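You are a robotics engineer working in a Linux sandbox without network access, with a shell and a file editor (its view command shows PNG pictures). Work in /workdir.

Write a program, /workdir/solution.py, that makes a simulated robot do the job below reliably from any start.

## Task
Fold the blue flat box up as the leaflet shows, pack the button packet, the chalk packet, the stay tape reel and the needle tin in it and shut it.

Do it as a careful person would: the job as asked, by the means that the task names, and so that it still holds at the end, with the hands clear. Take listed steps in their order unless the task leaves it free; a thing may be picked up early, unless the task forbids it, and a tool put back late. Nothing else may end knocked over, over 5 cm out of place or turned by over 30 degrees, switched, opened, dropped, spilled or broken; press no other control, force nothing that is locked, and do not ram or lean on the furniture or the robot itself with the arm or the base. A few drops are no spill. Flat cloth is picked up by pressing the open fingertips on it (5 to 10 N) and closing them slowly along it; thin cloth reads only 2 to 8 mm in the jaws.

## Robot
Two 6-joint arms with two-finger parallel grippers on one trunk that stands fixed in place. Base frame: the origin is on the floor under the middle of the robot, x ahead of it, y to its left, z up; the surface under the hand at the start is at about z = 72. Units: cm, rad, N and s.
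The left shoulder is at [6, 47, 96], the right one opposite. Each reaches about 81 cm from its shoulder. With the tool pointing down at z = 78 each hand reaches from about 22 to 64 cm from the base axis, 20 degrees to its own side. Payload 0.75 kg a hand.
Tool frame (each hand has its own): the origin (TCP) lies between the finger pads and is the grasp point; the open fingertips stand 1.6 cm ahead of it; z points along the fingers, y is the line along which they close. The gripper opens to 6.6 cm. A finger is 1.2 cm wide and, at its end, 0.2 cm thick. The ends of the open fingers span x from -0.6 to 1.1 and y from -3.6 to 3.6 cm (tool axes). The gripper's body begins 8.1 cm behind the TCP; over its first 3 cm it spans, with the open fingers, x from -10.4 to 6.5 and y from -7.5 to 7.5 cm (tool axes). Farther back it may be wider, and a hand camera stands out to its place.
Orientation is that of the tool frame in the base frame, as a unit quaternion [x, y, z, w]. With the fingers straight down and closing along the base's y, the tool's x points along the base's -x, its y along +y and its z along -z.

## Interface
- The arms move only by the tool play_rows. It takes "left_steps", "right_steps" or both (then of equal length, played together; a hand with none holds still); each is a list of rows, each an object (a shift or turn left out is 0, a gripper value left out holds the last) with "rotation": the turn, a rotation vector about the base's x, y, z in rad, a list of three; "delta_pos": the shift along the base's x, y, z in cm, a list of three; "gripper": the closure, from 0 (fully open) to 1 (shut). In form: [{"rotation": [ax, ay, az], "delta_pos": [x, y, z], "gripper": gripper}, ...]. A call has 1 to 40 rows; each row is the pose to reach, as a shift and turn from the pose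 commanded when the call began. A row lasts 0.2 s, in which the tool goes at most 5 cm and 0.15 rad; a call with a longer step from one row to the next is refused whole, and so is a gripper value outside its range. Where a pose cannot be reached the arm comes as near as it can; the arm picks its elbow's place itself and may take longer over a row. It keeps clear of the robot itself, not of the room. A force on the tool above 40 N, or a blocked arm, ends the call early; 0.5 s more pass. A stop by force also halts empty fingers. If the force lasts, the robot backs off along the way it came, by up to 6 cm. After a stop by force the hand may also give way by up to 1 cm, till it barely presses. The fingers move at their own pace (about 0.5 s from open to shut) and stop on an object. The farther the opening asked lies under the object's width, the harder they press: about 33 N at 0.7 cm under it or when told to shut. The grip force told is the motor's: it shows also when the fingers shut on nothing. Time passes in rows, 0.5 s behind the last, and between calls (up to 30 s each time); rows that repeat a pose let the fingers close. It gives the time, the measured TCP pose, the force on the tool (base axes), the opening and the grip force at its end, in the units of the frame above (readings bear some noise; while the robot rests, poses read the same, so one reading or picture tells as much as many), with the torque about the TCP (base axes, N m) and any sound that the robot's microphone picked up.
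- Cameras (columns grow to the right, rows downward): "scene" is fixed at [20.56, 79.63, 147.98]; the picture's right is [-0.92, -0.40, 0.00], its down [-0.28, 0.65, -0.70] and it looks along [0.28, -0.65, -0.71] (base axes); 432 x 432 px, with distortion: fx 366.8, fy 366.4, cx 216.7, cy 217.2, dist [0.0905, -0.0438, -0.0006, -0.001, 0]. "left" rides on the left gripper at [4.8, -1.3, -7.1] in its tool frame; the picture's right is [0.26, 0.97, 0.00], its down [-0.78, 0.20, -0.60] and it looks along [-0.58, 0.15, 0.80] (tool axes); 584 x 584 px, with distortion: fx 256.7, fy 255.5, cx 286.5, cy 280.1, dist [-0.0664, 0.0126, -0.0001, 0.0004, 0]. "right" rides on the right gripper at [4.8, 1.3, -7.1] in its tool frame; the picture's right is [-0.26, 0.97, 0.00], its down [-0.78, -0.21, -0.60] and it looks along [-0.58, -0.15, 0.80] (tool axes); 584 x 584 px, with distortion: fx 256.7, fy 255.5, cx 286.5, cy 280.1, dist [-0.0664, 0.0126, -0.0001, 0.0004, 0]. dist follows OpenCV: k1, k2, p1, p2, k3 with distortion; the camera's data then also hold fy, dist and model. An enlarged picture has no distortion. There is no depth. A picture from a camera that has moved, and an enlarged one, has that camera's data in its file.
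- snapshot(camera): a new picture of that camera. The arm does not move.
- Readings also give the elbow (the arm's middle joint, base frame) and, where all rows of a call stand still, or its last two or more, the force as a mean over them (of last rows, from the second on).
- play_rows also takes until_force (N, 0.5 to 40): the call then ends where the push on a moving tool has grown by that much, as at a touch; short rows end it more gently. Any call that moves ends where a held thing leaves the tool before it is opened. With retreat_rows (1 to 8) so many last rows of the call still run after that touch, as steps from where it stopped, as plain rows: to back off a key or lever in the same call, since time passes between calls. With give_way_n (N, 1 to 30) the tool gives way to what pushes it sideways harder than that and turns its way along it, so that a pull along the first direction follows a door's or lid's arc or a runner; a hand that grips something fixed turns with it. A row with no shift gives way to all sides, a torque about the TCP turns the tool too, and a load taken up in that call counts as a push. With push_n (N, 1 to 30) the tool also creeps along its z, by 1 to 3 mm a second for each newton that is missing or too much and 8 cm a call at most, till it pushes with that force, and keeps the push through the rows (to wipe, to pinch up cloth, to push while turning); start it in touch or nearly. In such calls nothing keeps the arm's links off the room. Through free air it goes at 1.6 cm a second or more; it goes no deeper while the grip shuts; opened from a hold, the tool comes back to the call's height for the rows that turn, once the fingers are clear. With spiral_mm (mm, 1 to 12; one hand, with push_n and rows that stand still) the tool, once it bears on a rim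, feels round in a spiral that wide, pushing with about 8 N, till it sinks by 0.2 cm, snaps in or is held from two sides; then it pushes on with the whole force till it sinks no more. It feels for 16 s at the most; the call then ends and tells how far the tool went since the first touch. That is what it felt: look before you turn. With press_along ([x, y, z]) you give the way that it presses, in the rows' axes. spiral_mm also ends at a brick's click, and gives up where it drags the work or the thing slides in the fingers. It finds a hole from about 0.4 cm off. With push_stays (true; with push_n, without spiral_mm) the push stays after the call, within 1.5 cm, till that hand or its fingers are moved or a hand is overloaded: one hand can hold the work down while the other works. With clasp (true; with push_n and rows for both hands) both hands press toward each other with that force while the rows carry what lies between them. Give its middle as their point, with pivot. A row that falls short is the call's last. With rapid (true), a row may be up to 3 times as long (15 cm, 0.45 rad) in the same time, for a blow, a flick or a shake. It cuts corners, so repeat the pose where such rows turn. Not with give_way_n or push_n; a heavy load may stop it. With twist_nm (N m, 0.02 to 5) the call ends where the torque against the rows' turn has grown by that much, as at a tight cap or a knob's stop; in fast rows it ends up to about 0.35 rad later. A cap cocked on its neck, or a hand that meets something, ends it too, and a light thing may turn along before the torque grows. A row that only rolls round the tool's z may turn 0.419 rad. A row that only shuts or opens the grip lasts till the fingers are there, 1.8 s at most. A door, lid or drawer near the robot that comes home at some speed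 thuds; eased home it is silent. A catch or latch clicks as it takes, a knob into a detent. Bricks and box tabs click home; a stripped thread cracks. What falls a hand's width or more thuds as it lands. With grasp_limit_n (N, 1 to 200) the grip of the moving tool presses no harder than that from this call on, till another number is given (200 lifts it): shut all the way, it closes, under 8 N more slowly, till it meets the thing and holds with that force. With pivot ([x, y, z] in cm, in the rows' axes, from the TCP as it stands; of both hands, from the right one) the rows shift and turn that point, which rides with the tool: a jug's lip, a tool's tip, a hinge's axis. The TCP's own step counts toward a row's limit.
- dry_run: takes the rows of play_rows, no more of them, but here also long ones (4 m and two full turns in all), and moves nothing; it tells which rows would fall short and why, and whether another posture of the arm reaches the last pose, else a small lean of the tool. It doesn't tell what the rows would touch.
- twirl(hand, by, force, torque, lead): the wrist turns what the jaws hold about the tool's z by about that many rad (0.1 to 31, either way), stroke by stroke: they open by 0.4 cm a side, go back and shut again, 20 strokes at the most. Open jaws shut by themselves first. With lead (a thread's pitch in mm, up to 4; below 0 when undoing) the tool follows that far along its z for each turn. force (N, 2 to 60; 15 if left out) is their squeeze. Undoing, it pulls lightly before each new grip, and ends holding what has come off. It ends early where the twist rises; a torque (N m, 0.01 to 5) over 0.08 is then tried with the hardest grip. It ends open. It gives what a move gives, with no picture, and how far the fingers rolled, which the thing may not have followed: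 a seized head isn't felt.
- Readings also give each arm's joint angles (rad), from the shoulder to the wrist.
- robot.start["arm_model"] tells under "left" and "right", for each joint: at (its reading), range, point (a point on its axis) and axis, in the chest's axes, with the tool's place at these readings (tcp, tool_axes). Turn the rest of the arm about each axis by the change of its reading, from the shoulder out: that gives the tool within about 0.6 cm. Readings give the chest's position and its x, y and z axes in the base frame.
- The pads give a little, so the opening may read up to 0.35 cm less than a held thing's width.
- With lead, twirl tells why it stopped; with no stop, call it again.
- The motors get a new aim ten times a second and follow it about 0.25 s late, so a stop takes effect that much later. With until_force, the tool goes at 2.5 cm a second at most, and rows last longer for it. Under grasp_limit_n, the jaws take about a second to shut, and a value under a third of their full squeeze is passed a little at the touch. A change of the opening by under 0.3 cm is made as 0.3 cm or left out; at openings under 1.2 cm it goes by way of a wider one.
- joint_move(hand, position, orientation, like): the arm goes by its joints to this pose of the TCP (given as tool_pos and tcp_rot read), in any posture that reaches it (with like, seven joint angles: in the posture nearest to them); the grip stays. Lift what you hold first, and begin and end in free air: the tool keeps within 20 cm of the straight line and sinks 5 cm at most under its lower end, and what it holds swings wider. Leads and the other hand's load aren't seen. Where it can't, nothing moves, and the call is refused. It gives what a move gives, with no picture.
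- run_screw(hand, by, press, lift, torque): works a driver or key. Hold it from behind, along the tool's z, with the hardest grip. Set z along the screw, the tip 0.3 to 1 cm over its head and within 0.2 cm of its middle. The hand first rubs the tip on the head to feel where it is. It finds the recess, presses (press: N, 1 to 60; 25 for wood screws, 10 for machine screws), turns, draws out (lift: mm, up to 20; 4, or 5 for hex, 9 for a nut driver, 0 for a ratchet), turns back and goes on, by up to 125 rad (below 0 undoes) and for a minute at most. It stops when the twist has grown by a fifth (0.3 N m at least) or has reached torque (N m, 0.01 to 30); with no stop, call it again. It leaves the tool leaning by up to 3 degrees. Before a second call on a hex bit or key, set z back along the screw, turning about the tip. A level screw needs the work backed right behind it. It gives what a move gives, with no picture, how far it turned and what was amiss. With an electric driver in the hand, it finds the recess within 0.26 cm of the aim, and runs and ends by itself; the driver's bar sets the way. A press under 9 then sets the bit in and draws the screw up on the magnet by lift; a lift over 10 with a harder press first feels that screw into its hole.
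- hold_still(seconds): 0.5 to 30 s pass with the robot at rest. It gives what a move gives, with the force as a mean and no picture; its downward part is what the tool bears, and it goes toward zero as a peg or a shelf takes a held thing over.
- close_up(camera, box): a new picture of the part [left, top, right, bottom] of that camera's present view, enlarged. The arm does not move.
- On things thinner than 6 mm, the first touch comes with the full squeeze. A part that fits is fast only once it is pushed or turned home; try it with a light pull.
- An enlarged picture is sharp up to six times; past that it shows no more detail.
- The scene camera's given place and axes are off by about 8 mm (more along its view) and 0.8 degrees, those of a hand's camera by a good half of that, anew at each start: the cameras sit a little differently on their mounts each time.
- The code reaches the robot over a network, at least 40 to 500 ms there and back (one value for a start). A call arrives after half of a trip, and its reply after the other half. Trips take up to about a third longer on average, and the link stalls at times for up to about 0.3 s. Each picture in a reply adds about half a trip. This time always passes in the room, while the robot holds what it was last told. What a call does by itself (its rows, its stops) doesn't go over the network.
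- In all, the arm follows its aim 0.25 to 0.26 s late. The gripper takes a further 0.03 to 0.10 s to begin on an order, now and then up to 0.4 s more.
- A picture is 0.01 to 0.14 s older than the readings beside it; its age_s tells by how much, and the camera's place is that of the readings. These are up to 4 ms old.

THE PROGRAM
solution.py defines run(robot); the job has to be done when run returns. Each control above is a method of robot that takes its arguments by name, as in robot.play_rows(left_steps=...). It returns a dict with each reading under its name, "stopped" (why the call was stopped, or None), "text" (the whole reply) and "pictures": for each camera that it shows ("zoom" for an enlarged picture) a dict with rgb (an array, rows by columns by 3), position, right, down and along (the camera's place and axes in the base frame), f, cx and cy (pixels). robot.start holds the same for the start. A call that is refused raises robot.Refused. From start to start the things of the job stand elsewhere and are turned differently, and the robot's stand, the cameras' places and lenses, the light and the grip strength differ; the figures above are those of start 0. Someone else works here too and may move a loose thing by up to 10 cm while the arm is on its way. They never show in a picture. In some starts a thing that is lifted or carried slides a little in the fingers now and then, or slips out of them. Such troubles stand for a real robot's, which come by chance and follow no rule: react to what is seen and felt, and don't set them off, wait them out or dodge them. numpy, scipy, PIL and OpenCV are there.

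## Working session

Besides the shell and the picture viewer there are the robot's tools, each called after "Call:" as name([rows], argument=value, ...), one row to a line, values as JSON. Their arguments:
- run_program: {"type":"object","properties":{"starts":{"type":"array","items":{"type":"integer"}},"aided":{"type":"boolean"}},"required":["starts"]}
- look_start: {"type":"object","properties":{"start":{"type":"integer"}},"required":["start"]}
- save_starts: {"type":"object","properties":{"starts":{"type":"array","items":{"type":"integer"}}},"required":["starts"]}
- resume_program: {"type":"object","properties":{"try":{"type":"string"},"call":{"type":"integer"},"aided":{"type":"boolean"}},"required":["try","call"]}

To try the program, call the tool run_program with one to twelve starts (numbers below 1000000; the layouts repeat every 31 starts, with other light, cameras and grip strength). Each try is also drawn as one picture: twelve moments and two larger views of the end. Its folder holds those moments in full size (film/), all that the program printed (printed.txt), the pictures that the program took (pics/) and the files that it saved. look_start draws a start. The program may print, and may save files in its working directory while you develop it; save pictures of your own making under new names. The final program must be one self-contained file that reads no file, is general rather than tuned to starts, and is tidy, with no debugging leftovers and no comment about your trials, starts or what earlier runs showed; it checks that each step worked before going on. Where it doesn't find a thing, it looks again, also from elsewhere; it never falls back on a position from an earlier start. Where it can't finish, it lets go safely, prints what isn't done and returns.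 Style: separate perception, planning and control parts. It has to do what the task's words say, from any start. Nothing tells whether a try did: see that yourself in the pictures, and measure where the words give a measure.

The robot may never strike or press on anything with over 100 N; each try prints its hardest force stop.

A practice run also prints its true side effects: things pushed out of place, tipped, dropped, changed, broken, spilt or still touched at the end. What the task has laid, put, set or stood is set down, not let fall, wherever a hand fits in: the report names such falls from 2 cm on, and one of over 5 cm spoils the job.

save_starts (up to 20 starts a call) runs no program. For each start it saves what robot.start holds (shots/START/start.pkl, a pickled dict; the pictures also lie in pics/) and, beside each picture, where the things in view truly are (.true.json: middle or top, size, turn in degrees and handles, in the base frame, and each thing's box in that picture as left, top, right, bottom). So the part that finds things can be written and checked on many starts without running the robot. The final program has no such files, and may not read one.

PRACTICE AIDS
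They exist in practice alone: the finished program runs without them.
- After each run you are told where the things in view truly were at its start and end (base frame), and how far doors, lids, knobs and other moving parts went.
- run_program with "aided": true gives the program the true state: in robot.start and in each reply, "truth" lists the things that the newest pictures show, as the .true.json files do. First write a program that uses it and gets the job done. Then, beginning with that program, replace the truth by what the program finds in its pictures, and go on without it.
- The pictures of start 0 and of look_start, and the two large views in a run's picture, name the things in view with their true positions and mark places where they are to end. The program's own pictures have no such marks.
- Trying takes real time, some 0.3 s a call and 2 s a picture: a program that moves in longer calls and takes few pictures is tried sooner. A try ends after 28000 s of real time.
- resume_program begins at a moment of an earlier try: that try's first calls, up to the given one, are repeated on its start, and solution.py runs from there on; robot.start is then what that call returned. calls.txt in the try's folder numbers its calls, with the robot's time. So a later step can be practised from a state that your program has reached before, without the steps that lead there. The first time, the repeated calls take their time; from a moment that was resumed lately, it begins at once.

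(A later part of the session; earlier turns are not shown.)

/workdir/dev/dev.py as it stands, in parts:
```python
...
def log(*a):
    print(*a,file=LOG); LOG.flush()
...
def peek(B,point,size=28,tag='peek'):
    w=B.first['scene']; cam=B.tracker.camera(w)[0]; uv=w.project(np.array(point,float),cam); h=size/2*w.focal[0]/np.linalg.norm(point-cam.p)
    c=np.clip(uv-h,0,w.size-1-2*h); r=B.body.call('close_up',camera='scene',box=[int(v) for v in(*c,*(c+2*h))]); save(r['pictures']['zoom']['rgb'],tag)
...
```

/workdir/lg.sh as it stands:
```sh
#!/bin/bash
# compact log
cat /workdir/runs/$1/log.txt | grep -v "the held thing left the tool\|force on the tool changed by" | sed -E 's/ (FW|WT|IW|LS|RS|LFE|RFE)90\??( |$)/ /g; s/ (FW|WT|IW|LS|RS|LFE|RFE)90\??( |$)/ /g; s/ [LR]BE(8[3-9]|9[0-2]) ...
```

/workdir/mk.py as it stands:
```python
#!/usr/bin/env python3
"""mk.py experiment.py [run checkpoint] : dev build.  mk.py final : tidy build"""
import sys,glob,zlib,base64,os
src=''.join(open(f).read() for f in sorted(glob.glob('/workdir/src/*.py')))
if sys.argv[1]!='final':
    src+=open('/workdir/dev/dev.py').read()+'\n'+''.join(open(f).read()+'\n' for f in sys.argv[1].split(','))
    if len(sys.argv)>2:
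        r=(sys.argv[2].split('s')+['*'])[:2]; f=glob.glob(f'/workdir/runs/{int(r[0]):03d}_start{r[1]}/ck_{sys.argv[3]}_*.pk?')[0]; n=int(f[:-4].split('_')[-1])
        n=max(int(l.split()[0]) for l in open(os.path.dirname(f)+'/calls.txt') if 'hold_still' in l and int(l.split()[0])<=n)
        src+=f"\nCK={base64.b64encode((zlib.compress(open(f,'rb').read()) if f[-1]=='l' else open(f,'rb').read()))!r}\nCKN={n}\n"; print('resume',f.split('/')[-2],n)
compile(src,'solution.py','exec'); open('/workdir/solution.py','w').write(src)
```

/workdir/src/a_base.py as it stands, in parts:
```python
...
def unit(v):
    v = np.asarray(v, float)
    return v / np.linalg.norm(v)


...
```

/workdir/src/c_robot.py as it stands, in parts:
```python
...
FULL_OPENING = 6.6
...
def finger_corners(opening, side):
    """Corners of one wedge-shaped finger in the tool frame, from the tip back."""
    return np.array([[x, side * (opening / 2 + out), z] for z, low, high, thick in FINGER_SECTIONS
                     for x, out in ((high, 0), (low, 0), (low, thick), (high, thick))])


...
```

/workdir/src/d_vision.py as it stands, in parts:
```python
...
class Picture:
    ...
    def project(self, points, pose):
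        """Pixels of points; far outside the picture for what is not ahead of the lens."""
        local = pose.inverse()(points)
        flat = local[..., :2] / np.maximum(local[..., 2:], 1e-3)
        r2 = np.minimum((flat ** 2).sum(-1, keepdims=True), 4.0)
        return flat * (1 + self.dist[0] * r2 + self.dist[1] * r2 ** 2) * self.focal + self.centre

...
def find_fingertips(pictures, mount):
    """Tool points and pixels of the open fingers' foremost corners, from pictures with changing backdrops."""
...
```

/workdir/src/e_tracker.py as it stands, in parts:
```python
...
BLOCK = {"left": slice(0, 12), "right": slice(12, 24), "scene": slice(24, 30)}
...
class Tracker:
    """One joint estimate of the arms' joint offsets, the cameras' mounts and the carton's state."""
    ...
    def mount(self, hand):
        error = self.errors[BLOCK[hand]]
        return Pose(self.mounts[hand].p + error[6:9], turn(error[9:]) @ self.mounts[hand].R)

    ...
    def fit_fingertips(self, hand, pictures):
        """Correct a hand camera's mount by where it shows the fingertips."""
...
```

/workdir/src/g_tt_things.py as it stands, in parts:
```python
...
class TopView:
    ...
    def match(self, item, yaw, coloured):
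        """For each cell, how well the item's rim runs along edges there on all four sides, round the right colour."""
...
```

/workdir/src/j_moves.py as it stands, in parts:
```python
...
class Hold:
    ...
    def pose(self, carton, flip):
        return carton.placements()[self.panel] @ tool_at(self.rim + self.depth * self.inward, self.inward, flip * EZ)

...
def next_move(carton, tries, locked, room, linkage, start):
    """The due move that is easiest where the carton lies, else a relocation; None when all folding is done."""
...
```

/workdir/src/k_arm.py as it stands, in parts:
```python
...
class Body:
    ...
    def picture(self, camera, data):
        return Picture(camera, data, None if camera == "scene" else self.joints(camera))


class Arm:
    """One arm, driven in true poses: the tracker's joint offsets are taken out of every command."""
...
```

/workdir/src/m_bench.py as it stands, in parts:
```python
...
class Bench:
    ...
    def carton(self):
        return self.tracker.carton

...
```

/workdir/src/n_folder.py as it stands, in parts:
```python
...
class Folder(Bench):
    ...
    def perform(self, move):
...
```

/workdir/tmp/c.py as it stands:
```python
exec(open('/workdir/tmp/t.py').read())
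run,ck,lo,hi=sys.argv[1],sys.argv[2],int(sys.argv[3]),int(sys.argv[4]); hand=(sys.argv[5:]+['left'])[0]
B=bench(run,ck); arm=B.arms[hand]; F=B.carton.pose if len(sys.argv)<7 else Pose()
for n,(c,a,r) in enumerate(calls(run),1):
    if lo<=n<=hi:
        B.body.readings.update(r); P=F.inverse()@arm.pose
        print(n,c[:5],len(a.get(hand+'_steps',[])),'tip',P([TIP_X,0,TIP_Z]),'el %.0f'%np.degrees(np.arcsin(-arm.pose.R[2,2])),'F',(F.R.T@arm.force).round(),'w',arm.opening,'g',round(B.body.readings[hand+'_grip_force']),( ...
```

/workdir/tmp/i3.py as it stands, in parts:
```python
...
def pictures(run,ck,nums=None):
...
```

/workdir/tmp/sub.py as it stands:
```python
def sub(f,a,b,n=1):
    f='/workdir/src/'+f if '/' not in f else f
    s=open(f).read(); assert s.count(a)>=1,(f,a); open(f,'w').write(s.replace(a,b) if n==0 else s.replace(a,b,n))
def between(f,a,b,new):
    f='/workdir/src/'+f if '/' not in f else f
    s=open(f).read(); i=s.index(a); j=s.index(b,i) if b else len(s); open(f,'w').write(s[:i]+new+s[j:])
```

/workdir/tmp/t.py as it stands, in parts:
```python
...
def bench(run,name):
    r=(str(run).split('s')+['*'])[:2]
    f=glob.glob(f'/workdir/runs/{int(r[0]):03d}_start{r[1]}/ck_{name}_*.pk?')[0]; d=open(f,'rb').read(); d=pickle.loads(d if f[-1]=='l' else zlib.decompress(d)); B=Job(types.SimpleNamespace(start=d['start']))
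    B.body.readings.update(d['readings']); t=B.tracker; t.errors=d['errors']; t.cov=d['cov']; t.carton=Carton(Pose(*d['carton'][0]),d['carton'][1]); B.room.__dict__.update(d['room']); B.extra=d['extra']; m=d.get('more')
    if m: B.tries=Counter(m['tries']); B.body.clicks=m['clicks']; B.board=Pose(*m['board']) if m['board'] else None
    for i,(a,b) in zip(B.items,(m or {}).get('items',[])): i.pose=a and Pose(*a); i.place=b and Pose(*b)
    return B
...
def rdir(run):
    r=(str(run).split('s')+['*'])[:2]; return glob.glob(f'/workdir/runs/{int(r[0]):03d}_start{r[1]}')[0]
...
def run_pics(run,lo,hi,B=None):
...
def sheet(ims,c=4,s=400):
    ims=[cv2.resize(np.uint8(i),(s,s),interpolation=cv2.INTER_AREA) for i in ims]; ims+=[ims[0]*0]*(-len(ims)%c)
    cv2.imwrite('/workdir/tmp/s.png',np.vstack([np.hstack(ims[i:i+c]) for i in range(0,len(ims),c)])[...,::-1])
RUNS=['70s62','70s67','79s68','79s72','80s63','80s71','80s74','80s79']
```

```bash
cd /workdir; python3 tmp/c.py 80s79 m19 436 460 | cut -c1-90; echo; python3 tmp/c.py 79s68 m17 398 421 | cut -c1-90; echo;  python3 tmp/c.py 80s71 m18 426 452 | cut -c1-90
```

```text
436 play_ 4 tip [ -0.12 -10.4    6.31] el 82 F [-1.  0.  1.] w 0.19 g 30 
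437 play_ 5 tip [-0.24 -7.63  6.68] el 49 F [-4. -3.  3.] w 0.19 g 30 
438 play_ 5 tip [ 0.15 -4.34  5.88] el 17 F [-3. -3.  3.] w 0.19 g 30 
439 play_ 2 tip [ 0.14 -4.36  5.76] el 17 F [-3. -2.  5.] w 0.19 g 29 
440 play_ 2 tip [ 0.16 -4.33  5.7 ] el 17 F [-4. -3.  8.] w 0.19 g 30 
441 play_ 2 tip [-0.   -4.43  5.62] el 17 F [-1. -2.  8.] w 0.19 g 30 
442 play_ 2 tip [-0.06 -4.71  5.48] el 16 F [-1. -2. 10.] w 0.19 g 30 
443 play_ 6 tip [-0.22 -4.26  3.98] el 22 F [2. 2. 6.] w 1.76 g 4 
444 play_ 6 tip [-0.2  -3.17  3.78] el 46 F [1. 4. 5.] w 2.72 g 2 
445 play_ 7 tip [-0.   -2.78  4.26] el 70 F [2. 3. 5.] w 3.04 g 2 
446 play_ 7 tip [-0.02 -2.68  4.84] el 85 F [-1.  0. 11.] w 3.01 g 0 
447 play_ 10 tip [ 0.2  -4.06  4.75] el 89 F [-3.  2.  9.] w 0.0 g 24 
448 play_ 7 tip [ 0.25 -4.12  4.64] el 62 F [-1.  2. 15.] w 0.0 g 23 
449 play_ 9 tip [ 0.23 -5.22  4.7 ] el 64 F [5. 5. 9.] w 2.75 g 0 
450 play_ 11 tip [-0.09 -6.96  4.69] el 74 F [4. 4. 6.] w 6.18 g 0 
451 play_ 6 tip [-0.32 -7.41  3.8 ] el 88 F [1. 2. 6.] w 6.18 g 0 
452 play_ 6 tip [-0.06 -6.54  3.06] el 84 F [1. 1. 5.] w 4.83 g 0 
453 play_ 6 tip [-0.21 -6.4   1.99] el 88 F [-1. -1.  4.] w 3.3 g 4 
454 play_ 5 tip [-0.22 -6.55  1.13] el 89 F [-2. -3.  8.] w 2.75 g 2 
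455 play_ 3 tip [-0.01 -6.5   1.1 ] el 90 F [-3. -1. 10.] w 2.11 g 26 
456 play_ 3 tip [ 0.44 -7.01  1.18] el 81 F [2. 1. 2.] w 1.28 g 30 
457 play_ 4 tip [-0.25 -7.01  1.04] el 86 F [-3. -0.  3.] w 0.9 g 20 
458 play_ 7 tip [-0.18 -6.81  0.97] el 82 F [-4. -1.  7.] w 0.96 g 23 
459 play_ 4 tip [ 0.1 -6.9  1.5] el 87 F [ 4.  1. -2.] w 2.75 g 0 
460 play_ 3 tip [-0.4  -6.84  6.54] el 86 F [-1.  0. -4.] w 2.75 g 0 

398 play_ 4 tip [  0.17 -10.18   6.55] el 81 F [-2.  1.  2.] w 1.96 g 0 
399 play_ 4 tip [  0.3  -10.34   6.54] el 80 F [ 2. -1.  2.] w 0.18 g 27 
400 play_ 5 tip [-0.64 -7.64  6.74] el 49 F [-3. -1.  1.] w 0.18 g 27 
401 play_ 5 tip [ 0.17 -4.46  5.94] el 17 F [-3. -1.  2.] w 0.18 g 28 
402 play_ 2 tip [ 0.15 -4.5   5.8 ] el 17 F [-3. -2.  5.] w 0.18 g 27 
403 play_ 2 tip [ 0.15 -4.54  5.7 ] el 16 F [-3. -1.  7.] w 0.18 g 27 
404 play_ 2 tip [ 0.16 -4.59  5.6 ] el 16 F [-3. -2.  9.] w 0.18 g 27 
405 play_ 2 tip [ 0.09 -4.66  5.52] el 16 F [-0. -2. 10.] w 0.18 g 27 
406 play_ 6 tip [-0.27 -4.11  4.01] el 22 F [2. 1. 4.] w 1.7 g 3 
407 play_ 6 tip [-0.23 -3.49  3.88] el 45 F [2. 2. 5.] w 2.55 g 3 
408 play_ 7 tip [-0.04 -3.03  4.31] el 71 F [ 1. -0.  6.] w 2.92 g 2 
409 play_ 7 tip [-0.01 -2.9   4.87] el 86 F [-6. -1. 13.] w 2.89 g 1 
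410 play_ 10 tip [ 0.25 -3.67  4.7 ] el 89 F [-3.  3. 13.] w 0.0 g 21 
411 play_ 7 tip [ 0.5  -4.36  4.57] el 61 F [-0.  3. 15.] w 0.0 g 21 
412 play_ 9 tip [ 0.08 -5.45  4.68] el 64 F [5. 1. 9.] w 2.74 g 0 
413 play_ 11 tip [-0.33 -6.9   4.7 ] el 74 F [3. 1. 5.] w 6.18 g 0 
414 play_ 6 tip [-0.7  -7.22  3.7 ] el 88 F [-4.  2.  8.] w 6.22 g 0 
415 play_ 6 tip [-0.17 -6.6   2.94] el 84 F [-4.  3.  5.] w 4.77 g 0 
416 play_ 6 tip [ 0.32 -6.78  2.47] el 88 F [-1. -3.  6.] w 3.15 g 2 
417 play_ 5 tip [ 0.23 -6.49  1.1 ] el 89 F [ 2. -2.  7.] w 2.74 g 2 
418 play_ 3 tip [-0.11 -6.45  1.09] el 90 F [ 2. -0.  7.] w 2.15 g 24 
419 play_ 4 tip [-0.2  -6.72  1.07] el 81 F [-1.  1.  8.] w 1.41 g 27 
420 play_ 4 tip [-0.16 -7.14  0.88] el 86 F [1. 0. 4.] w 0.85 g 23 
421 play_ 7 tip [-0.13 -7.04  0.89] el 82 F [ 3. -0.  3.] w 0.93 g 25 

426 play_ 4 tip [ 0.04 -8.75  6.53] el 54 F [1. 1. 3.] w 1.98 g 0 
427 play_ 4 tip [ 0.   -8.95  6.25] el 54 F [2. 0. 3.] w 0.18 g 33 
428 play_ 5 tip [-0.55 -7.26  6.1 ] el 35 F [-5. -2.  3.] w 0.18 g 32 
429 play_ 5 tip [ 0.22 -4.5   5.98] el 17 F [-5. -3.  3.] w 0.18 g 33 
430 play_ 2 tip [ 0.2  -4.52  5.82] el 17 F [-3. -3.  2.] w 0.18 g 33 
431 play_ 2 tip [ 0.16 -4.53  5.59] el 17 F [-4. -2.  4.] w 0.18 g 33 
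432 play_ 2 tip [ 0.21 -4.51  5.48] el 16 F [-6. -3.  5.] w 0.18 g 33 
433 play_ 2 tip [ 0.29 -4.5   5.39] el 16 F [-5. -2.  6.] w 0.18 g 33 
434 play_ 2 tip [ 0.28 -4.52  5.31] el 16 F [-4. -3.  9.] w 0.18 g 33 
435 play_ 2 tip [ 0.12 -4.88  5.12] el 16 F [-0. -2.  9.] w 0.18 g 33 
436 play_ 6 tip [-0.2  -4.51  4.13] el 21 F [4. 0. 6.] w 1.68 g 3 
437 play_ 6 tip [-0.23 -3.21  3.96] el 45 F [3. 1. 8.] w 2.72 g 3 
438 play_ 7 tip [-0.06 -2.82  4.36] el 70 F [ 0.  1. 12.] w 3.1 g 3 
439 play_ 7 tip [ 0.13 -2.8   5.03] el 86 F [-2.  0. 16.] w 3.02 g 0 
440 play_ 10 tip [ 0.24 -4.1   5.17] el 88 F [-6.  1. 22.] w 0.55 g 33 
441 play_ 7 tip [-0.03 -5.61  4.47] el 61 F [-1. -3. 11.] w 0.19 g 33 
442 play_ 9 tip [-0.76 -4.4   3.91] el 64 F [ 5.  2. -3.] w 2.78 g 0 
443 play_ 11 tip [-0.05 -6.89  4.83] el 74 F [ 4.  1. -2.] w 6.17 g 0 
444 play_ 6 tip [ 0.14 -7.18  4.38] el 88 F [0. 1. 1.] w 6.17 g 0 
445 play_ 6 tip [-0.09 -6.61  3.18] el 84 F [-2.  0.  2.] w 4.76 g 0 
446 play_ 6 tip [ 0.06 -6.7   2.24] el 88 F [-2. -1.  1.] w 3.26 g 0 
447 play_ 5 tip [ 0.17 -6.18  1.21] el 89 F [ 0. -1.  3.] w 2.86 g 0 
448 play_ 3 tip [ 0.17 -6.25  1.42] el 90 F [-3.  1. 11.] w 1.58 g 33 
449 play_ 4 tip [-0.02 -7.    1.17] el 81 F [-1.  2.  9.] w 1.24 g 33 
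450 play_ 4 tip [-0.14 -7.69  0.74] el 86 F [ 1. -0.  3.] w 0.23 g 33 
451 play_ 7 tip [-0.31 -7.11  0.8 ] el 82 F [2. 1. 3.] w 0.23 g 33 
452 play_ 4 tip [-0.55 -6.81  1.25] el 86 F [ 2.  1. -2.] w 2.83 g 0 
```

```bash
cd /workdir; cp dev/x.py dev/whole.py; cat dev/whole.py; cat > dev/x.py <<'E'
def experiment(B):
    global VERB
    VERB=('FW','WT','IW','LS','RS','LFE','RFE')
    _p=Arm.play
    def play(arm,*a,**k):
        r=_p(arm,*a,**k)
        if sys._getframe(2).f_code.co_name=='roll': peek(B,B.carton.pose([0,-6,3]),26)
        return r
    Arm.play=play
    B.perform(next_move(B.carton,B.tries,B.locked,B.room,B.left.linkage,B.left.joints))
E
./mk.py dev/pk.py,dev/x.py 80s71 m17
```

```text
def experiment(B):
    whole(B)
resume 080_start71 388
```

Call:
resume_program(try="080_start71", call=388, aided=true)

```text
start 71: the program ran to its end; ended at 888 s after 13 calls; force stops 0; side effects: none; picture: runs/081_start71/film.png
truly, at the start (base frame, cm): blue flat box middle [50.0, 28.4, 72.1], turned 4.0 degrees; button packet middle [41.4, -10.0, 73.6], turned 4.0 degrees; blue flat box inside top [50.0, 28.5, 72.3], turned 4.0 degrees; chalk packet middle [49.4, -0.9, 73.6], turned 4.0 degrees; stay tape reel middle [50.0, -9.5, 73.6], turned 4.0 degrees; needle tin middle [40.8, -1.4, 73.6], turned 4.0 degrees; trimmings board middle [45.4, -5.5, 72.4], turned 4.0 degrees; blue flat box left front ear middle [39.3, 17.5, 72.1], turned to -0.0 degrees (shut 90.0, open 0.0); blue flat box left side middle [38.6, 27.5, 72.1], turned to 0.0 degrees (shut 90.0, open 0.0); blue flat box inner wall middle [51.2, 13.3, 72.1], turned to 0.0 degrees (shut 90.0, open 0.0); blue flat box wall top middle [51.0, 15.9, 72.1], turned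 to -0.0 degrees (shut 90.0, open 0.0); blue flat box front wall middle [50.8, 18.6, 72.1], turned to -0.0 degrees (shut 90.0, open 0.0); blue flat box left back ear middle [37.8, 37.2, 72.1], turned to 0.0 degrees (shut 90.0, open 0.0); blue flat box back wall middle [49.3, 38.1, 72.1], turned to -0.0 degrees (shut 90.0, open 0.0); blue flat box right front ear middle [62.3, 19.3, 72.1], turned to -0.0 degrees (shut 90.0, open 0.0)
truly, at the end (base frame, cm): blue flat box middle [44.9, 39.8, 72.2], turned -105.0 degrees; button packet middle [41.4, -10.0, 73.6], turned 4.0 degrees; blue flat box inside top [45.0, 39.8, 72.3], turned -105.0 degrees; chalk packet middle [49.4, -0.9, 73.6], turned 4.0 degrees; stay tape reel middle [50.0, -9.5, 73.6], turned 4.0 degrees; needle tin middle [40.8, -1.4, 73.6], turned 4.0 degrees; blue flat box left front ear middle [39.6, 48.4, 75.1], turned to 83.8 degrees (shut 90.0, open 0.0); blue flat box left side middle [47.4, 49.2, 74.5], turned to 76.3 degrees (shut 90.0, open 0.0); blue flat box left back ear middle [56.8, 46.7, 74.4], turned to -1.5 degrees (shut 90.0, open 0.0); blue flat box front wall middle [35.4, 42.4, 72.2], turned to 0.0 degrees (shut 90.0, open 0.0); blue flat box wall top middle [32.8, 43.1, 72.2], turned to 0.0 degrees (shut 90.0, open 0.0); blue flat box inner wall middle [30.3, 43.8, 72.2], turned to 0.0 degrees (shut 90.0, open 0.0); blue flat box back wall middle [54.3, 37.2, 72.2], turned to -0.0 degrees (shut 90.0, open 0.0); blue flat box right side middle [42.1, 29.7, 74.1], turned to 54.3 degrees (shut 90.0, open 0.0); blue flat box right front ear middle [32.5, 32.3, 74.0], turned to -1.2 degrees (shut 90.0, open 0.0); blue flat box left lid wing middle [66.3, 44.8, 72.2], turned to 0.3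 degrees (shut 90.0, open 0.0)
truly, parts that move: blue flat box left front ear turns from 90 (shut) to 0 (open) degrees: -0 at the start, -10.4 to 151.9 on the way, 83.8 at the end; blue flat box left side turns from 90 (shut) to 0 (open) degrees: 0 at the start, 0 to 141.1 on the way, 76.3 at the end; blue flat box inner wall turns from 90 (shut) to 0 (open) degrees: 0 at the start, 0 to 0 on the way, 0 at the end; blue flat box wall top turns from 90 (shut) to 0 (open) degrees: -0 at the start, -0 to -0 on the way, 0 at the end; blue flat box front wall turns from 90 (shut) to 0 (open) degrees: -0 at the start, -0 to 0.4 on the way, 0 at the end; blue flat box left back ear turns from 90 (shut) to 0 (open) degrees: 0 at the start, -10.7 to 3.2 on the way, -1.5 at the end; blue flat box back wall turns from 90 (shut) to 0 (open) degrees: -0 at the start, -0.4 to 1 on the way, -0 at the end; blue flat box right front ear turns from 90 (shut) to 0 (open) degrees: -0 at the start, -7.9 to 0.4 on the way, -1.2 at the end
```

```bash
cd /workdir; cat runs/081_start71/log.txt | cut -c1-200 | head -20; diff <(head -390 runs/080_start71/calls.txt | cut -c1-150) <(head -390 runs/081_start71/calls.txt | cut -c1-150) | head -20; sed -n 150,156p runs/080_start71/calls.txt | cut -c1-200; ls runs/081_start71 | head
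```

```text
   unsure 2 0.31 {}
   unsure 4 0.51 {}
m17 #389 roll IW e(0,0.57) MOVED v5:0.94 (44.5,39.8,-105)[0.4,0.0,0] WT18/0 IW-17/0 LS77 LFE85 RS56 RFE13/-1
end #13 clock 886.8 real 31
14c14
< 14 22.7 s snapshot
---
> 14 22.8 s snapshot
26,27c26,27
< 26 43.6 s play_rows
< 27 44.9 s play_rows
---
> 26 43.7 s play_rows
> 27 45.0 s play_rows
35,57c35,57
< 35 61.4 s play_rows
< 36 62.6 s play_rows
< 37 63.9 s play_rows
< 38 65.3 s play_rows
< 39 67.0 s play_rows
< 40 69.3 s joint_move
< 41 69.7 s snapshot
< 42 72.6 s joint_move
< 43 73.0 s snapshot
150 324.6 s play_rows
151 329.4 s hold_still
152 331.4 s play_rows
153 332.7 s play_rows
154 333.9 s play_rows
155 335.4 s play_rows
156 336.9 s play_rows
calls.pkl
calls.txt
ck_m17_389.pkz
film
film.png
log.txt
pics
printed.txt
solution.py
v_001_fit.jpg
```

```bash
cd /workdir; ./lg.sh 080_start63 190 | sed -n '/^m29/,$p' | head -90
```

```text
m29 #672 pinch BW e(1,0.57) v2:0.86 (33.2,50.4,-175)[0.0,-0.2,0] BW39 FLAP65 LLW84 RLW84
checkpoint folded 697
  #699 spot button l r15 0.00 NO T(34.9,-15.9,73.6 y-68 t0)
  #699 spot needle l r15 0.79 at [ 43.1 -12.5  72.8] err [0.2 0.2 0. ]  
  #699 spot chalk  l r15 0.84 at [ 46.1 -20.4  72.8] err [-0.   0.3  0. ] 0 
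  #699 spot stay t l r15 0.94 at [ 38.2 -23.7  72.8] err [0.1 0.2 0. ]  
  #701 spot button l r15 0.02 NO T(34.9,-15.9,73.6 y-68 t0)
  #704 spot button r r15 0.94 at [ 34.7 -17.3  72.8] err [-0.2 -1.4  0. ] 7 
m30 #706 pinch >(33,3,-39) e(3,0.46) v2:0.89 (33.9,3.0,-39)[-0.1,-0.2,-0] BW38 FLAP65 LLW84 RLW85
#739 calibrated [-0.3  0.   0.   2.9 -2.4  3. ] [ 0.76 -0.05 -0.7 ] sd [0.19 0.17 0.2  0.07 0.1  0.44] (34.2,3.2,-38)[-0.4,-0.4,-1] BW38 FLAP65? LLW85? RLW85
  #741 spot button r r15 0.14 NO T(34.9,-15.9,73.6 y-68 t0)
  #741 spot needle r r15 0.98 at [ 43.4 -12.3  72.8] err [0.5 0.4 0. ]  
  #741 spot chalk  r r15 0.78 at [ 35.7 -15.4  72.8] err [-10.4   5.3   0. ] 3 
  #741 spot stay t r r15 0.93 at [ 38.7 -23.3  72.8] err [0.6 0.6 0. ]  
  #743 spot button r r15 0.75 at [ 35.8 -15.5  72.8] err [0.9 0.4 0. ] 0 
t31 #744 needle tin right lean 28 e0.51 to [-3.9  3.6  0.2]
  #746 spot needle r r6 0.94 at [ 43.4 -12.3  72.8] err [0.5 0.4 0. ]  
  #760 spot needle r r6 0.98 at [33.4  8.2 72.3] err [0.5 0.3 0. ]  IN [-3.8  3.4  0.4]
    e(3,0.46) T(32.9,7.9,73.1 y-16 t0) (34.2,3.2,-38)[-0.4,-0.4,-1] BW38 FLAP65? LLW85 RLW85?
t32 #761 stay tape reel right lean 28 e0.59 to [3.9 3.6 0.1]
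  #764 spot stay t r r6 0.98 at [ 41.4 -21.8  72.8] err [0.7 0.6 0. ]  
     T(40.7,-22.4,73.6 y-69 t0) (34.2,3.2,-38)[-0.4,-0.4,-1] BW38 FLAP65? LLW85? RLW85?
t33 #765 stay tape reel right lean 28 e0.59 to [3.9 3.6 0.1]
  #767 spot stay t r r6 0.98 at [ 41.5 -21.7  72.8] err [0.8 0.7 0. ]  
  #779 spot stay t r r6 0.98 at [ 41.5 -21.7  72.8] err [0.7 0.7 0. ]  
    MISHAP:pick/transfer T(40.8,-22.4,73.6 y-69 t0) (34.2,3.2,-38)[-0.4,-0.4,-1] BW38 FLAP65? LLW85? RLW85
t34 #780 stay tape reel right lean 28 e0.59 to [3.9 3.6 0.1]
  #782 spot stay t r r6 0.98 at [ 41.6 -21.7  72.8] err [0.8 0.7 0. ]  
  #791 spot stay t r r6 0.98 at [ 41.8 -21.6  72.8] err [0.8 0.7 0. ]  
    MISHAP:pick/transfer T(41.0,-22.3,73.6 y-69 t0) (34.2,3.2,-38)[-0.4,-0.4,-1] BW38 FLAP65? LLW85? RLW85
t35 #792 stay tape reel right lean 28 e0.59 to [3.9 3.6 0.1]
  #794 spot stay t r r6 0.98 at [ 41.7 -21.6  72.8] err [0.7 0.7 0. ]  
  #803 spot stay t r r6 0.98 at [ 42.  -21.4  72.8] err [0.8 0.7 0. ]  
    MISHAP:pick/transfer T(41.2,-22.1,73.6 y-69 t0) (34.2,3.2,-38)[-0.4,-0.4,-1] BW38 FLAP65? LLW85? RLW85
t36 #804 stay tape reel right lean 28 e0.59 to [3.9 3.6 0.1]
  #806 spot stay t r r6 0.98 at [ 42.  -21.5  72.8] err [0.8 0.6 0. ]  
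  #815 spot stay t r r6 0.98 at [ 42.2 -21.4  72.8] err [0.8 0.6 0. ]  
    MISHAP:pick/transfer T(41.4,-22.0,73.6 y-68 t0) (34.2,3.2,-38)[-0.4,-0.4,-1] BW38 FLAP65? LLW85? RLW85
t37 #816 stay tape reel right lean 28 e0.59 to [3.9 3.6 0.1]
  #818 spot stay t r r6 0.98 at [ 42.1 -21.4  72.8] err [0.7 0.6 0. ]  
  #827 spot stay t r r6 0.97 at [ 42.2 -21.2  72.8] err [0.6 0.7 0. ]  
    MISHAP:pick/transfer T(41.6,-21.9,73.6 y-68 t0) (34.2,3.2,-38)[-0.4,-0.4,-1] BW38 FLAP65? LLW85? RLW85
t38 #828 stay tape reel right lean 28 e0.59 to [3.9 3.6 0.1]
  #830 spot stay t r r6 0.99 at [ 42.3 -21.3  72.8] err [0.7 0.6 0. ]  
  #839 spot stay t r r6 0.97 at [ 42.5 -21.2  72.8] err [0.8 0.7 0. ]  
    MISHAP:pick/transfer T(41.7,-21.9,73.6 y-68 t0) (34.2,3.2,-38)[-0.4,-0.4,-1] BW38 FLAP65? LLW85? RLW85
t39 #840 stay tape reel right lean 28 e0.59 to [3.9 3.6 0.1]
  #842 spot stay t r r6 0.98 at [ 42.5 -21.2  72.8] err [0.8 0.7 0. ]  
  #851 spot stay t r r6 0.98 at [ 42.9 -20.9  72.8] err [0.8 0.7 0. ]  
    MISHAP:pick/transfer T(42.1,-21.6,73.6 y-68 t0) (34.2,3.2,-38)[-0.4,-0.4,-1] BW38 FLAP65? LLW85? RLW85
t40 #852 stay tape reel right lean 28 e0.59 to [3.9 3.6 0.1]
  #854 spot stay t r r6 0.98 at [ 42.8 -20.8  72.8] err [0.7 0.8 0. ]  
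  #863 spot stay t r r6 0.97 at [ 43.1 -20.7  72.8] err [0.8 0.7 0. ]  
    MISHAP:pick/transfer T(42.3,-21.4,73.6 y-68 t0) (34.2,3.2,-38)[-0.4,-0.4,-1] BW38 FLAP65? LLW85? RLW85
t41 #864 button packet right lean 15 e0.68 to [-3.9 -2.2  0.1]
  #866 spot button r r6 0.96 at [ 36.7 -14.8  72.8] err [0.4 0.1 0. ] 2 
  #879 spot button r r6 0.96 at [29.9  3.8 72.3] err [0.3 0.2 0. ] -1 IN [-3.8 -2.2  0.4]
    e(3,0.46) T(29.6,3.6,73.1 y-130 t0) (34.2,3.2,-38)[-0.4,-0.4,-1] BW38 FLAP65? LLW85? RLW85?
t42 #880 chalk packet right lean 15 e0.78 to [ 3.9 -2.2  0.1]
  #883 spot chalk  r r6 0.45 NO T(48.9,-19.0,73.6 y-67 t0)
  #883 spot chalk  r r2 0.34 NO T(48.9,-19.0,73.6 y-67 t0)
  #885 spot chalk  r r15 0.83 at [ 49.3 -18.5  72.8] err [0.4 0.5 0. ] 0 
     T(48.9,-19.0,73.6 y-67 t0) (34.2,3.2,-38)[-0.4,-0.4,-1] BW38 FLAP65? LLW85? RLW85?
t43 #886 chalk packet right lean 15 e0.79 to [ 3.9 -2.2  0.1]
  #888 spot chalk  r r6 0.96 at [ 49.3 -18.4  72.8] err [0.4 0.6 0. ] 0 
  #902 spot chalk  r r6 0.98 at [35.7 -1.1 72.3] err [0.3 0.3 0. ] 0 IN [ 3.9 -2.4  0.4]
    e(3,0.46) T(35.4,-1.4,73.1 y-38 t0) (34.1,3.2,-38)[-0.3,-0.4,-1] BW38 FLAP65? LLW85? RLW85?
  #905 spot button l r2 0.98 at [29.8  3.7 72.3] err [0.1 0.2 0. ] -1 IN [-3.7 -2.3  0.4]
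  #905 spot needle l r2 0.96 at [33.2  8.1 72.3] err [0.3 0.2 0. ]  IN [-3.8  3.3  0.4]
  #905 spot chalk  l r2 0.96 at [35.7 -1.1 72.3] err [0.3 0.3 0. ] 1 IN [ 3.9 -2.4  0.4]
checkpoint packed 906
c44 #907 close right
   #925 see ['132:0.70+0.73'] BW90 LID42 FLAP64 | BW=91 LID=41 FLAP=65 LLW=80 RLW=85
   #937 see ['129:0.21+0.14'] BW90 LID42 FLAP64 | BW=61 LID=22 FLAP=64 LLW=77 RLW=85
   unsure 2 0.50 {'BW': (95, 47, 456), 'LID': (104, 47, 371), 'FLAP': (88, 0, 72)}
   unsure 4 0.57 {'BW': (49, 87, 313), 'LID': (20, 72, 287), 'FLAP': (64, 27, 99)}
   unsure 5 0.59 {'BW': (32, 113, 471), 'LID': (10, 82, 417), 'FLAP': (68, 8, 166)}
   unsure 6 0.62 {'BW': (28, 215, 628), 'LID': (14, 154, 536), 'FLAP': (59, 67, 237)}
    e(4,0.66) e(1,0.6) 132/65 132/65 132/65 132/65? 85/65? 83/64 MISHAP:see_lid/see_lid
    v6:0.62 BW28 LID14 FLAP59 | BW=27 LID=15 FLAP=61 LLW=77 RLW=85 (26.1,-4.2,-43)[-0.5,-0.2,-0] FW
   ! 962 play_rows stopped in row 2 (left hand): the force on the tool passed its limit at 45 N (the readings are from after the stop); the commanded pose is now the measured one []
m45 #956 drag >(35,3,-43) e(1,0.37) MISHAP:play/drag v2:0.85 (26.2,-4.6,-43)[-0.5,-0.2,-0] BW27 LID16 FLAP60 LLW79 RLW85
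   ! 978 play_rows stopped in row 2 (left hand): the force on the tool passed its limit at 47 N (the readings are from after the stop); the commanded pose is now the measured one []
m46 #971 drag >(35,3,-43) e(1,0.32) MISHAP:play/drag v2:0.85 (26.3,-4.8,-43)[-0.5,-0.2,-0] BW26 LID16 FLAP60 LLW76 RLW85
   ! 994 play_rows stopped in row 2 (left hand): the force on the tool passed its limit at 44 N (the readings are from after the stop); the commanded pose is now the measured one []
m47 #987 drag >(35,3,-43) e(1,0.29) MISHAP:play/drag v2:0.84 (26.4,-5.3,-42)[-0.5,-0.2,-1] BW27 LID16 FLAP60 LLW76 RLW84
   ! 1010 play_rows stopped in row 2 (left hand): the force on the tool passed its limit at 45 N (the readings are from after the stop); the commanded pose is now the measured one []
m48 #1003 drag >(35,3,-42) e(1,0.21) MISHAP:play/drag v2:0.84 (26.5,-5.6,-42)[-0.4,-0.2,-1] BW27 LID16 FLAP60 LLW77 RLW84
m49 #1019 drag >(35,3,-42) e(1,0.17) v2:0.85 (33.9,3.4,-40)[-0.4,-0.3,-1] BW28 LID16 FLAP62 LLW77 RLW85
c50 #1044 close right
```

```bash
cd /workdir; cat > tmp/ft.py <<'E'
exec(open('/workdir/tmp/t.py').read())
import re
ims=[]
for run in RUNS:
    ref=0; n=None
    for l in open(rdir(run)+'/log.txt'):
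        if 'REFUSED' in l: ref+=1
        m=re.match(r'#(\d+) calibrated',l)
        if m: n=int(m[1])-ref; print(run,l.strip()[:130]); break
    B=bench(run,'m00'); t=B.tracker; final=t.errors; t.errors=np.zeros(30)
    for hand,P in (('left',run_pics(run,5,21)),('right',run_pics(run,n-15,n) if n else [])):
        P=[p for p in P if p.camera==hand]
        if not P: continue
        t.errors=np.zeros(30); t.cov=Tracker(None,None).cov
        F=find_fingertips(P,t.mount(hand)); t.fit_fingertips(hand,P); print('   ',hand,len(P),[(px-P[0].project(pt,t.mounts[hand])).round(1) for pt,px in F],t.errors[BLOCK[hand]][6:9],'final',final[BLOCK[hand]][6:9] if hand=='left' else '')
        ch=np.median([p.chroma for p in P],0); row=[]
        for pt,px in F:
            c=np.int32(px)-30; w=cv2.resize(np.dstack([np.clip(ch*3,0,255)]*3)[c[1]:c[1]+60,c[0]:c[0]+60],(120,120),interpolation=cv2.INTER_NEAREST); cv2.circle(w,tuple(np.int32((px-c+.5)*2)),2,(255,0,0),-1); ims.append(w)
        ims+=[ims[-1]*0]*(2-len(F))
sheet(ims,8,150)
E
python3 tmp/ft.py
```

```text
70s62 #726 calibrated [-0.1  0.4  0.1  1.4 -2.7 -3.4] [ 0.21 -0.37 -0.53] sd [0.24 0.15 0.16 0.08 0.07 0.46] (39.7,-3.1,-13)[-0.2,-0.1,-
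    left 7 [array([-10.4,  -4.2]), array([-5.1, -3.1])] [-0.14  0.33  0.15] final [-0.12  0.26  0.15]
    right 7 [array([ 6.4, -4.8])] [-0.12 -0.23 -0.01] final 
    left 7 [array([-6.2, -6. ]), array([-1.7, -6.5])] [-0.22  0.21  0.06] final [-0.13  0.24  0.07]
79s68 #838 calibrated [-1.  -0.3 -0.2  5.1 -1.5 -3.3] [ 0.39 -0.13 -0.16] sd [0.19 0.16 0.22 0.09 0.09 0.46] (34.2,18.3,-180)[-0.1,-0.3,
    left 7 [array([ 7.3, -4.4]), array([ 5.8, -4.7])] [-0.17 -0.2  -0.14] final [-0.07 -0.15 -0.11]
    right 7 [array([1.5, 8. ])] [ 0.25 -0.    0.11] final 
79s72 #1042 calibrated [-1.3 -0.4  0.5  2.9 -0.3  1.3] [0.   0.45 0.22] sd [0.2  0.16 0.2  0.09 0.1  0.44] (29.7,20.2,-169)[-0.4,-0.1,-1
    left 7 [array([9. , 6.3]), array([5.9, 3.4])] [ 0.14 -0.32 -0.03] final [ 0.18 -0.32 -0.08]
    right 7 [] [0. 0. 0.] final 
80s63 #739 calibrated [-0.3  0.   0.   2.9 -2.4  3. ] [ 0.76 -0.05 -0.7 ] sd [0.19 0.17 0.2  0.07 0.1  0.44] (34.2,3.2,-38)[-0.4,-0.4,-1
    left 6 [array([-0.7, -8.1]), array([ 1.8, -5.1])] [-0.26  0.04  0.  ] final [-0.27  0.08  0.03]
    right 7 [] [0. 0. 0.] final 
    left 7 [array([-1.6, -0.7]), array([-8.9, -3.2])] [ 0.18  0.15 -0.44] final [ 0.22  0.14 -0.47]
    left 6 [array([ 6.4, -6.2])] [-0.28 -0.15 -0.05] final [-0.4   0.02  0.34]
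80s79 #776 calibrated [ 0.3 -0.4  0.3 -0.9  0.2 -1.7] [-0.5  -0.19  0.37] sd [0.19 0.19 0.24 0.08 0.13 0.49] (31.1,7.9,-5)[0.1,-0.0,0] F
    left 7 [array([ -0.7, -27.5])] [-0.83  0.18 -0.34] final [-1.34 -0.13  1.01]
    right 7 [] [0. 0. 0.] final 
```

View /workdir/tmp/s.png

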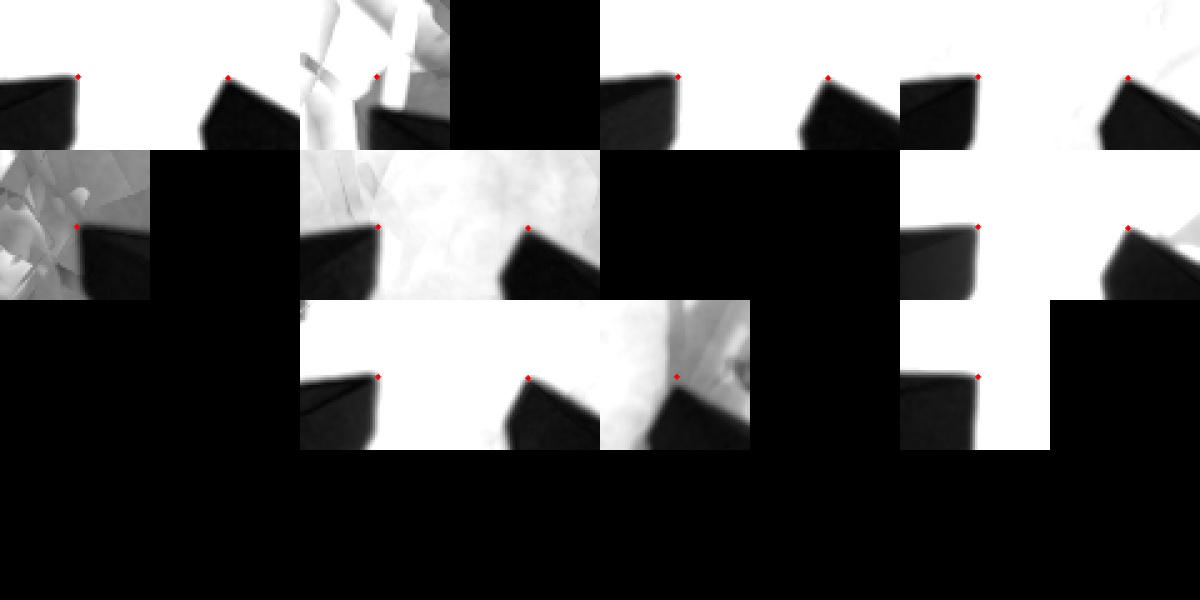

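```bash
cd /workdir; cat > tmp/e4.py <<'E'
exec(open('/workdir/tmp/sub.py').read())
between('d_vision.py','def find_fingertips(',None,'''def find_fingertips(pictures, mount):
    """Tool points and pixels of the open fingers' foremost corners: grey wedges before a changing, coloured backdrop."""
    colour = np.mean([np.minimum(picture.chroma, 45) for picture in pictures], 0)
    offsets, found = np.stack(np.meshgrid(*[np.arange(-16.0, 17)] * 2), -1), []
    for side in (-1, 1):
        corners = finger_corners(FULL_OPENING, side)
        apex, low, back = pictures[0].project(corners[[0, 1, 7]], mount)
        edges = unit(low - apex), unit(back - apex)
        depths = [offsets @ unit(other - edge * (other @ edge)) for edge, other in (edges, edges[::-1])]
        steps = [-depth * np.exp(-depth ** 2 / 4) * (across > 2) for depth, across in (depths, depths[::-1])]
        corner = np.int32(apex) - 42
        shown = [cv2.filter2D(colour, -1, step / step[step > 0].sum())[corner[1]:, corner[0]:][:85, :85] for step in steps]
        scores = cv2.resize(np.sqrt(np.prod(np.maximum(shown, 0), 0)), None, fx=4, fy=4, interpolation=cv2.INTER_CUBIC)
        _, score, _, cell = cv2.minMaxLoc(scores)
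        if score > 4:
            found.append((corners[0], corner + (np.array(cell) + 0.5) / 4 - 0.5))
    return found
''')
E
python3 tmp/e4.py; sed -i 's/np.clip(ch\*3,0,255)/np.clip(ch*5,0,255)/; s/ch=np.median(\[p.chroma for p in P\],0)/ch=np.mean([np.minimum(p.chroma,45) for p in P],0)/' tmp/ft.py; sed -i 's/        if score > 4:/        print(round(score,1),end=" ")\n        if score > 4:/' src/d_vision.py; python3 tmp/ft.py | grep -v calibrated;  sed -i '/print(round(score,1)/d' src/d_vision.py
```

```text
30.7 35.1 30.7 35.1     left 7 [array([-11. ,  -4.1]), array([-5.4, -2.4])] [-0.13  0.34  0.18] final [-0.12  0.26  0.15]
27.4 26.0 27.4 26.0     right 7 [array([7.4, 6.3]), array([3.6, 7.9])] [ 0.36 -0.12 -0.06] final 
31.7 31.9 31.7 31.9     left 7 [array([-7.1, -5.8]), array([-2. , -4.7])] [-0.21  0.22  0.13] final [-0.13  0.24  0.07]
34.9 31.6 34.9 31.6     left 7 [array([ 6.6, -4.3]), array([ 5. , -3.9])] [-0.15 -0.18 -0.13] final [-0.07 -0.15 -0.11]
29.5 24.4 29.5 24.4     right 7 [array([6.1, 8.1]), array([2. , 7.5])] [ 0.35 -0.06 -0.04] final 
31.0 32.5 31.0 32.5     left 7 [array([8.8, 6.8]), array([5.1, 4.7])] [ 0.18 -0.31 -0.03] final [ 0.18 -0.32 -0.08]
21.0 27.6 21.0 27.6     right 7 [array([-9.2,  6.3]), array([-10.8,   6.5])] [0.1  0.4  0.11] final 
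26.0 26.5 26.0 26.5     left 6 [array([-1.8, -7.6]), array([ 2.6, -4.3])] [-0.28  0.06  0.11] final [-0.27  0.08  0.03]
25.7 26.2 25.7 26.2     right 7 [array([14.1,  5.6]), array([-2.1,  9.7])] [ 0.64 -0.08 -0.61] final 
31.3 29.3 31.3 29.3     left 7 [array([-2.5, -0.5]), array([-8.2, -2.4])] [ 0.16  0.16 -0.34] final [ 0.22  0.14 -0.47]
25.7 19.8 25.7 19.8     left 6 [array([-4.4, -5.4]), array([ 5.5, -2.5])] [-0.34  0.06  0.42] final [-0.4   0.02  0.34]
30.7 31.5 30.7 31.5     left 7 [array([ -1.6, -28. ]), array([ 30.2, -17.7])] [-1.47 -0.16  1.17] final [-1.34 -0.13  1.01]
25.9 20.0 25.9 20.0     right 7 [array([-2.3, -9.2]), array([  7.7, -12.7])] [-0.49 -0.23  0.26] final 
```

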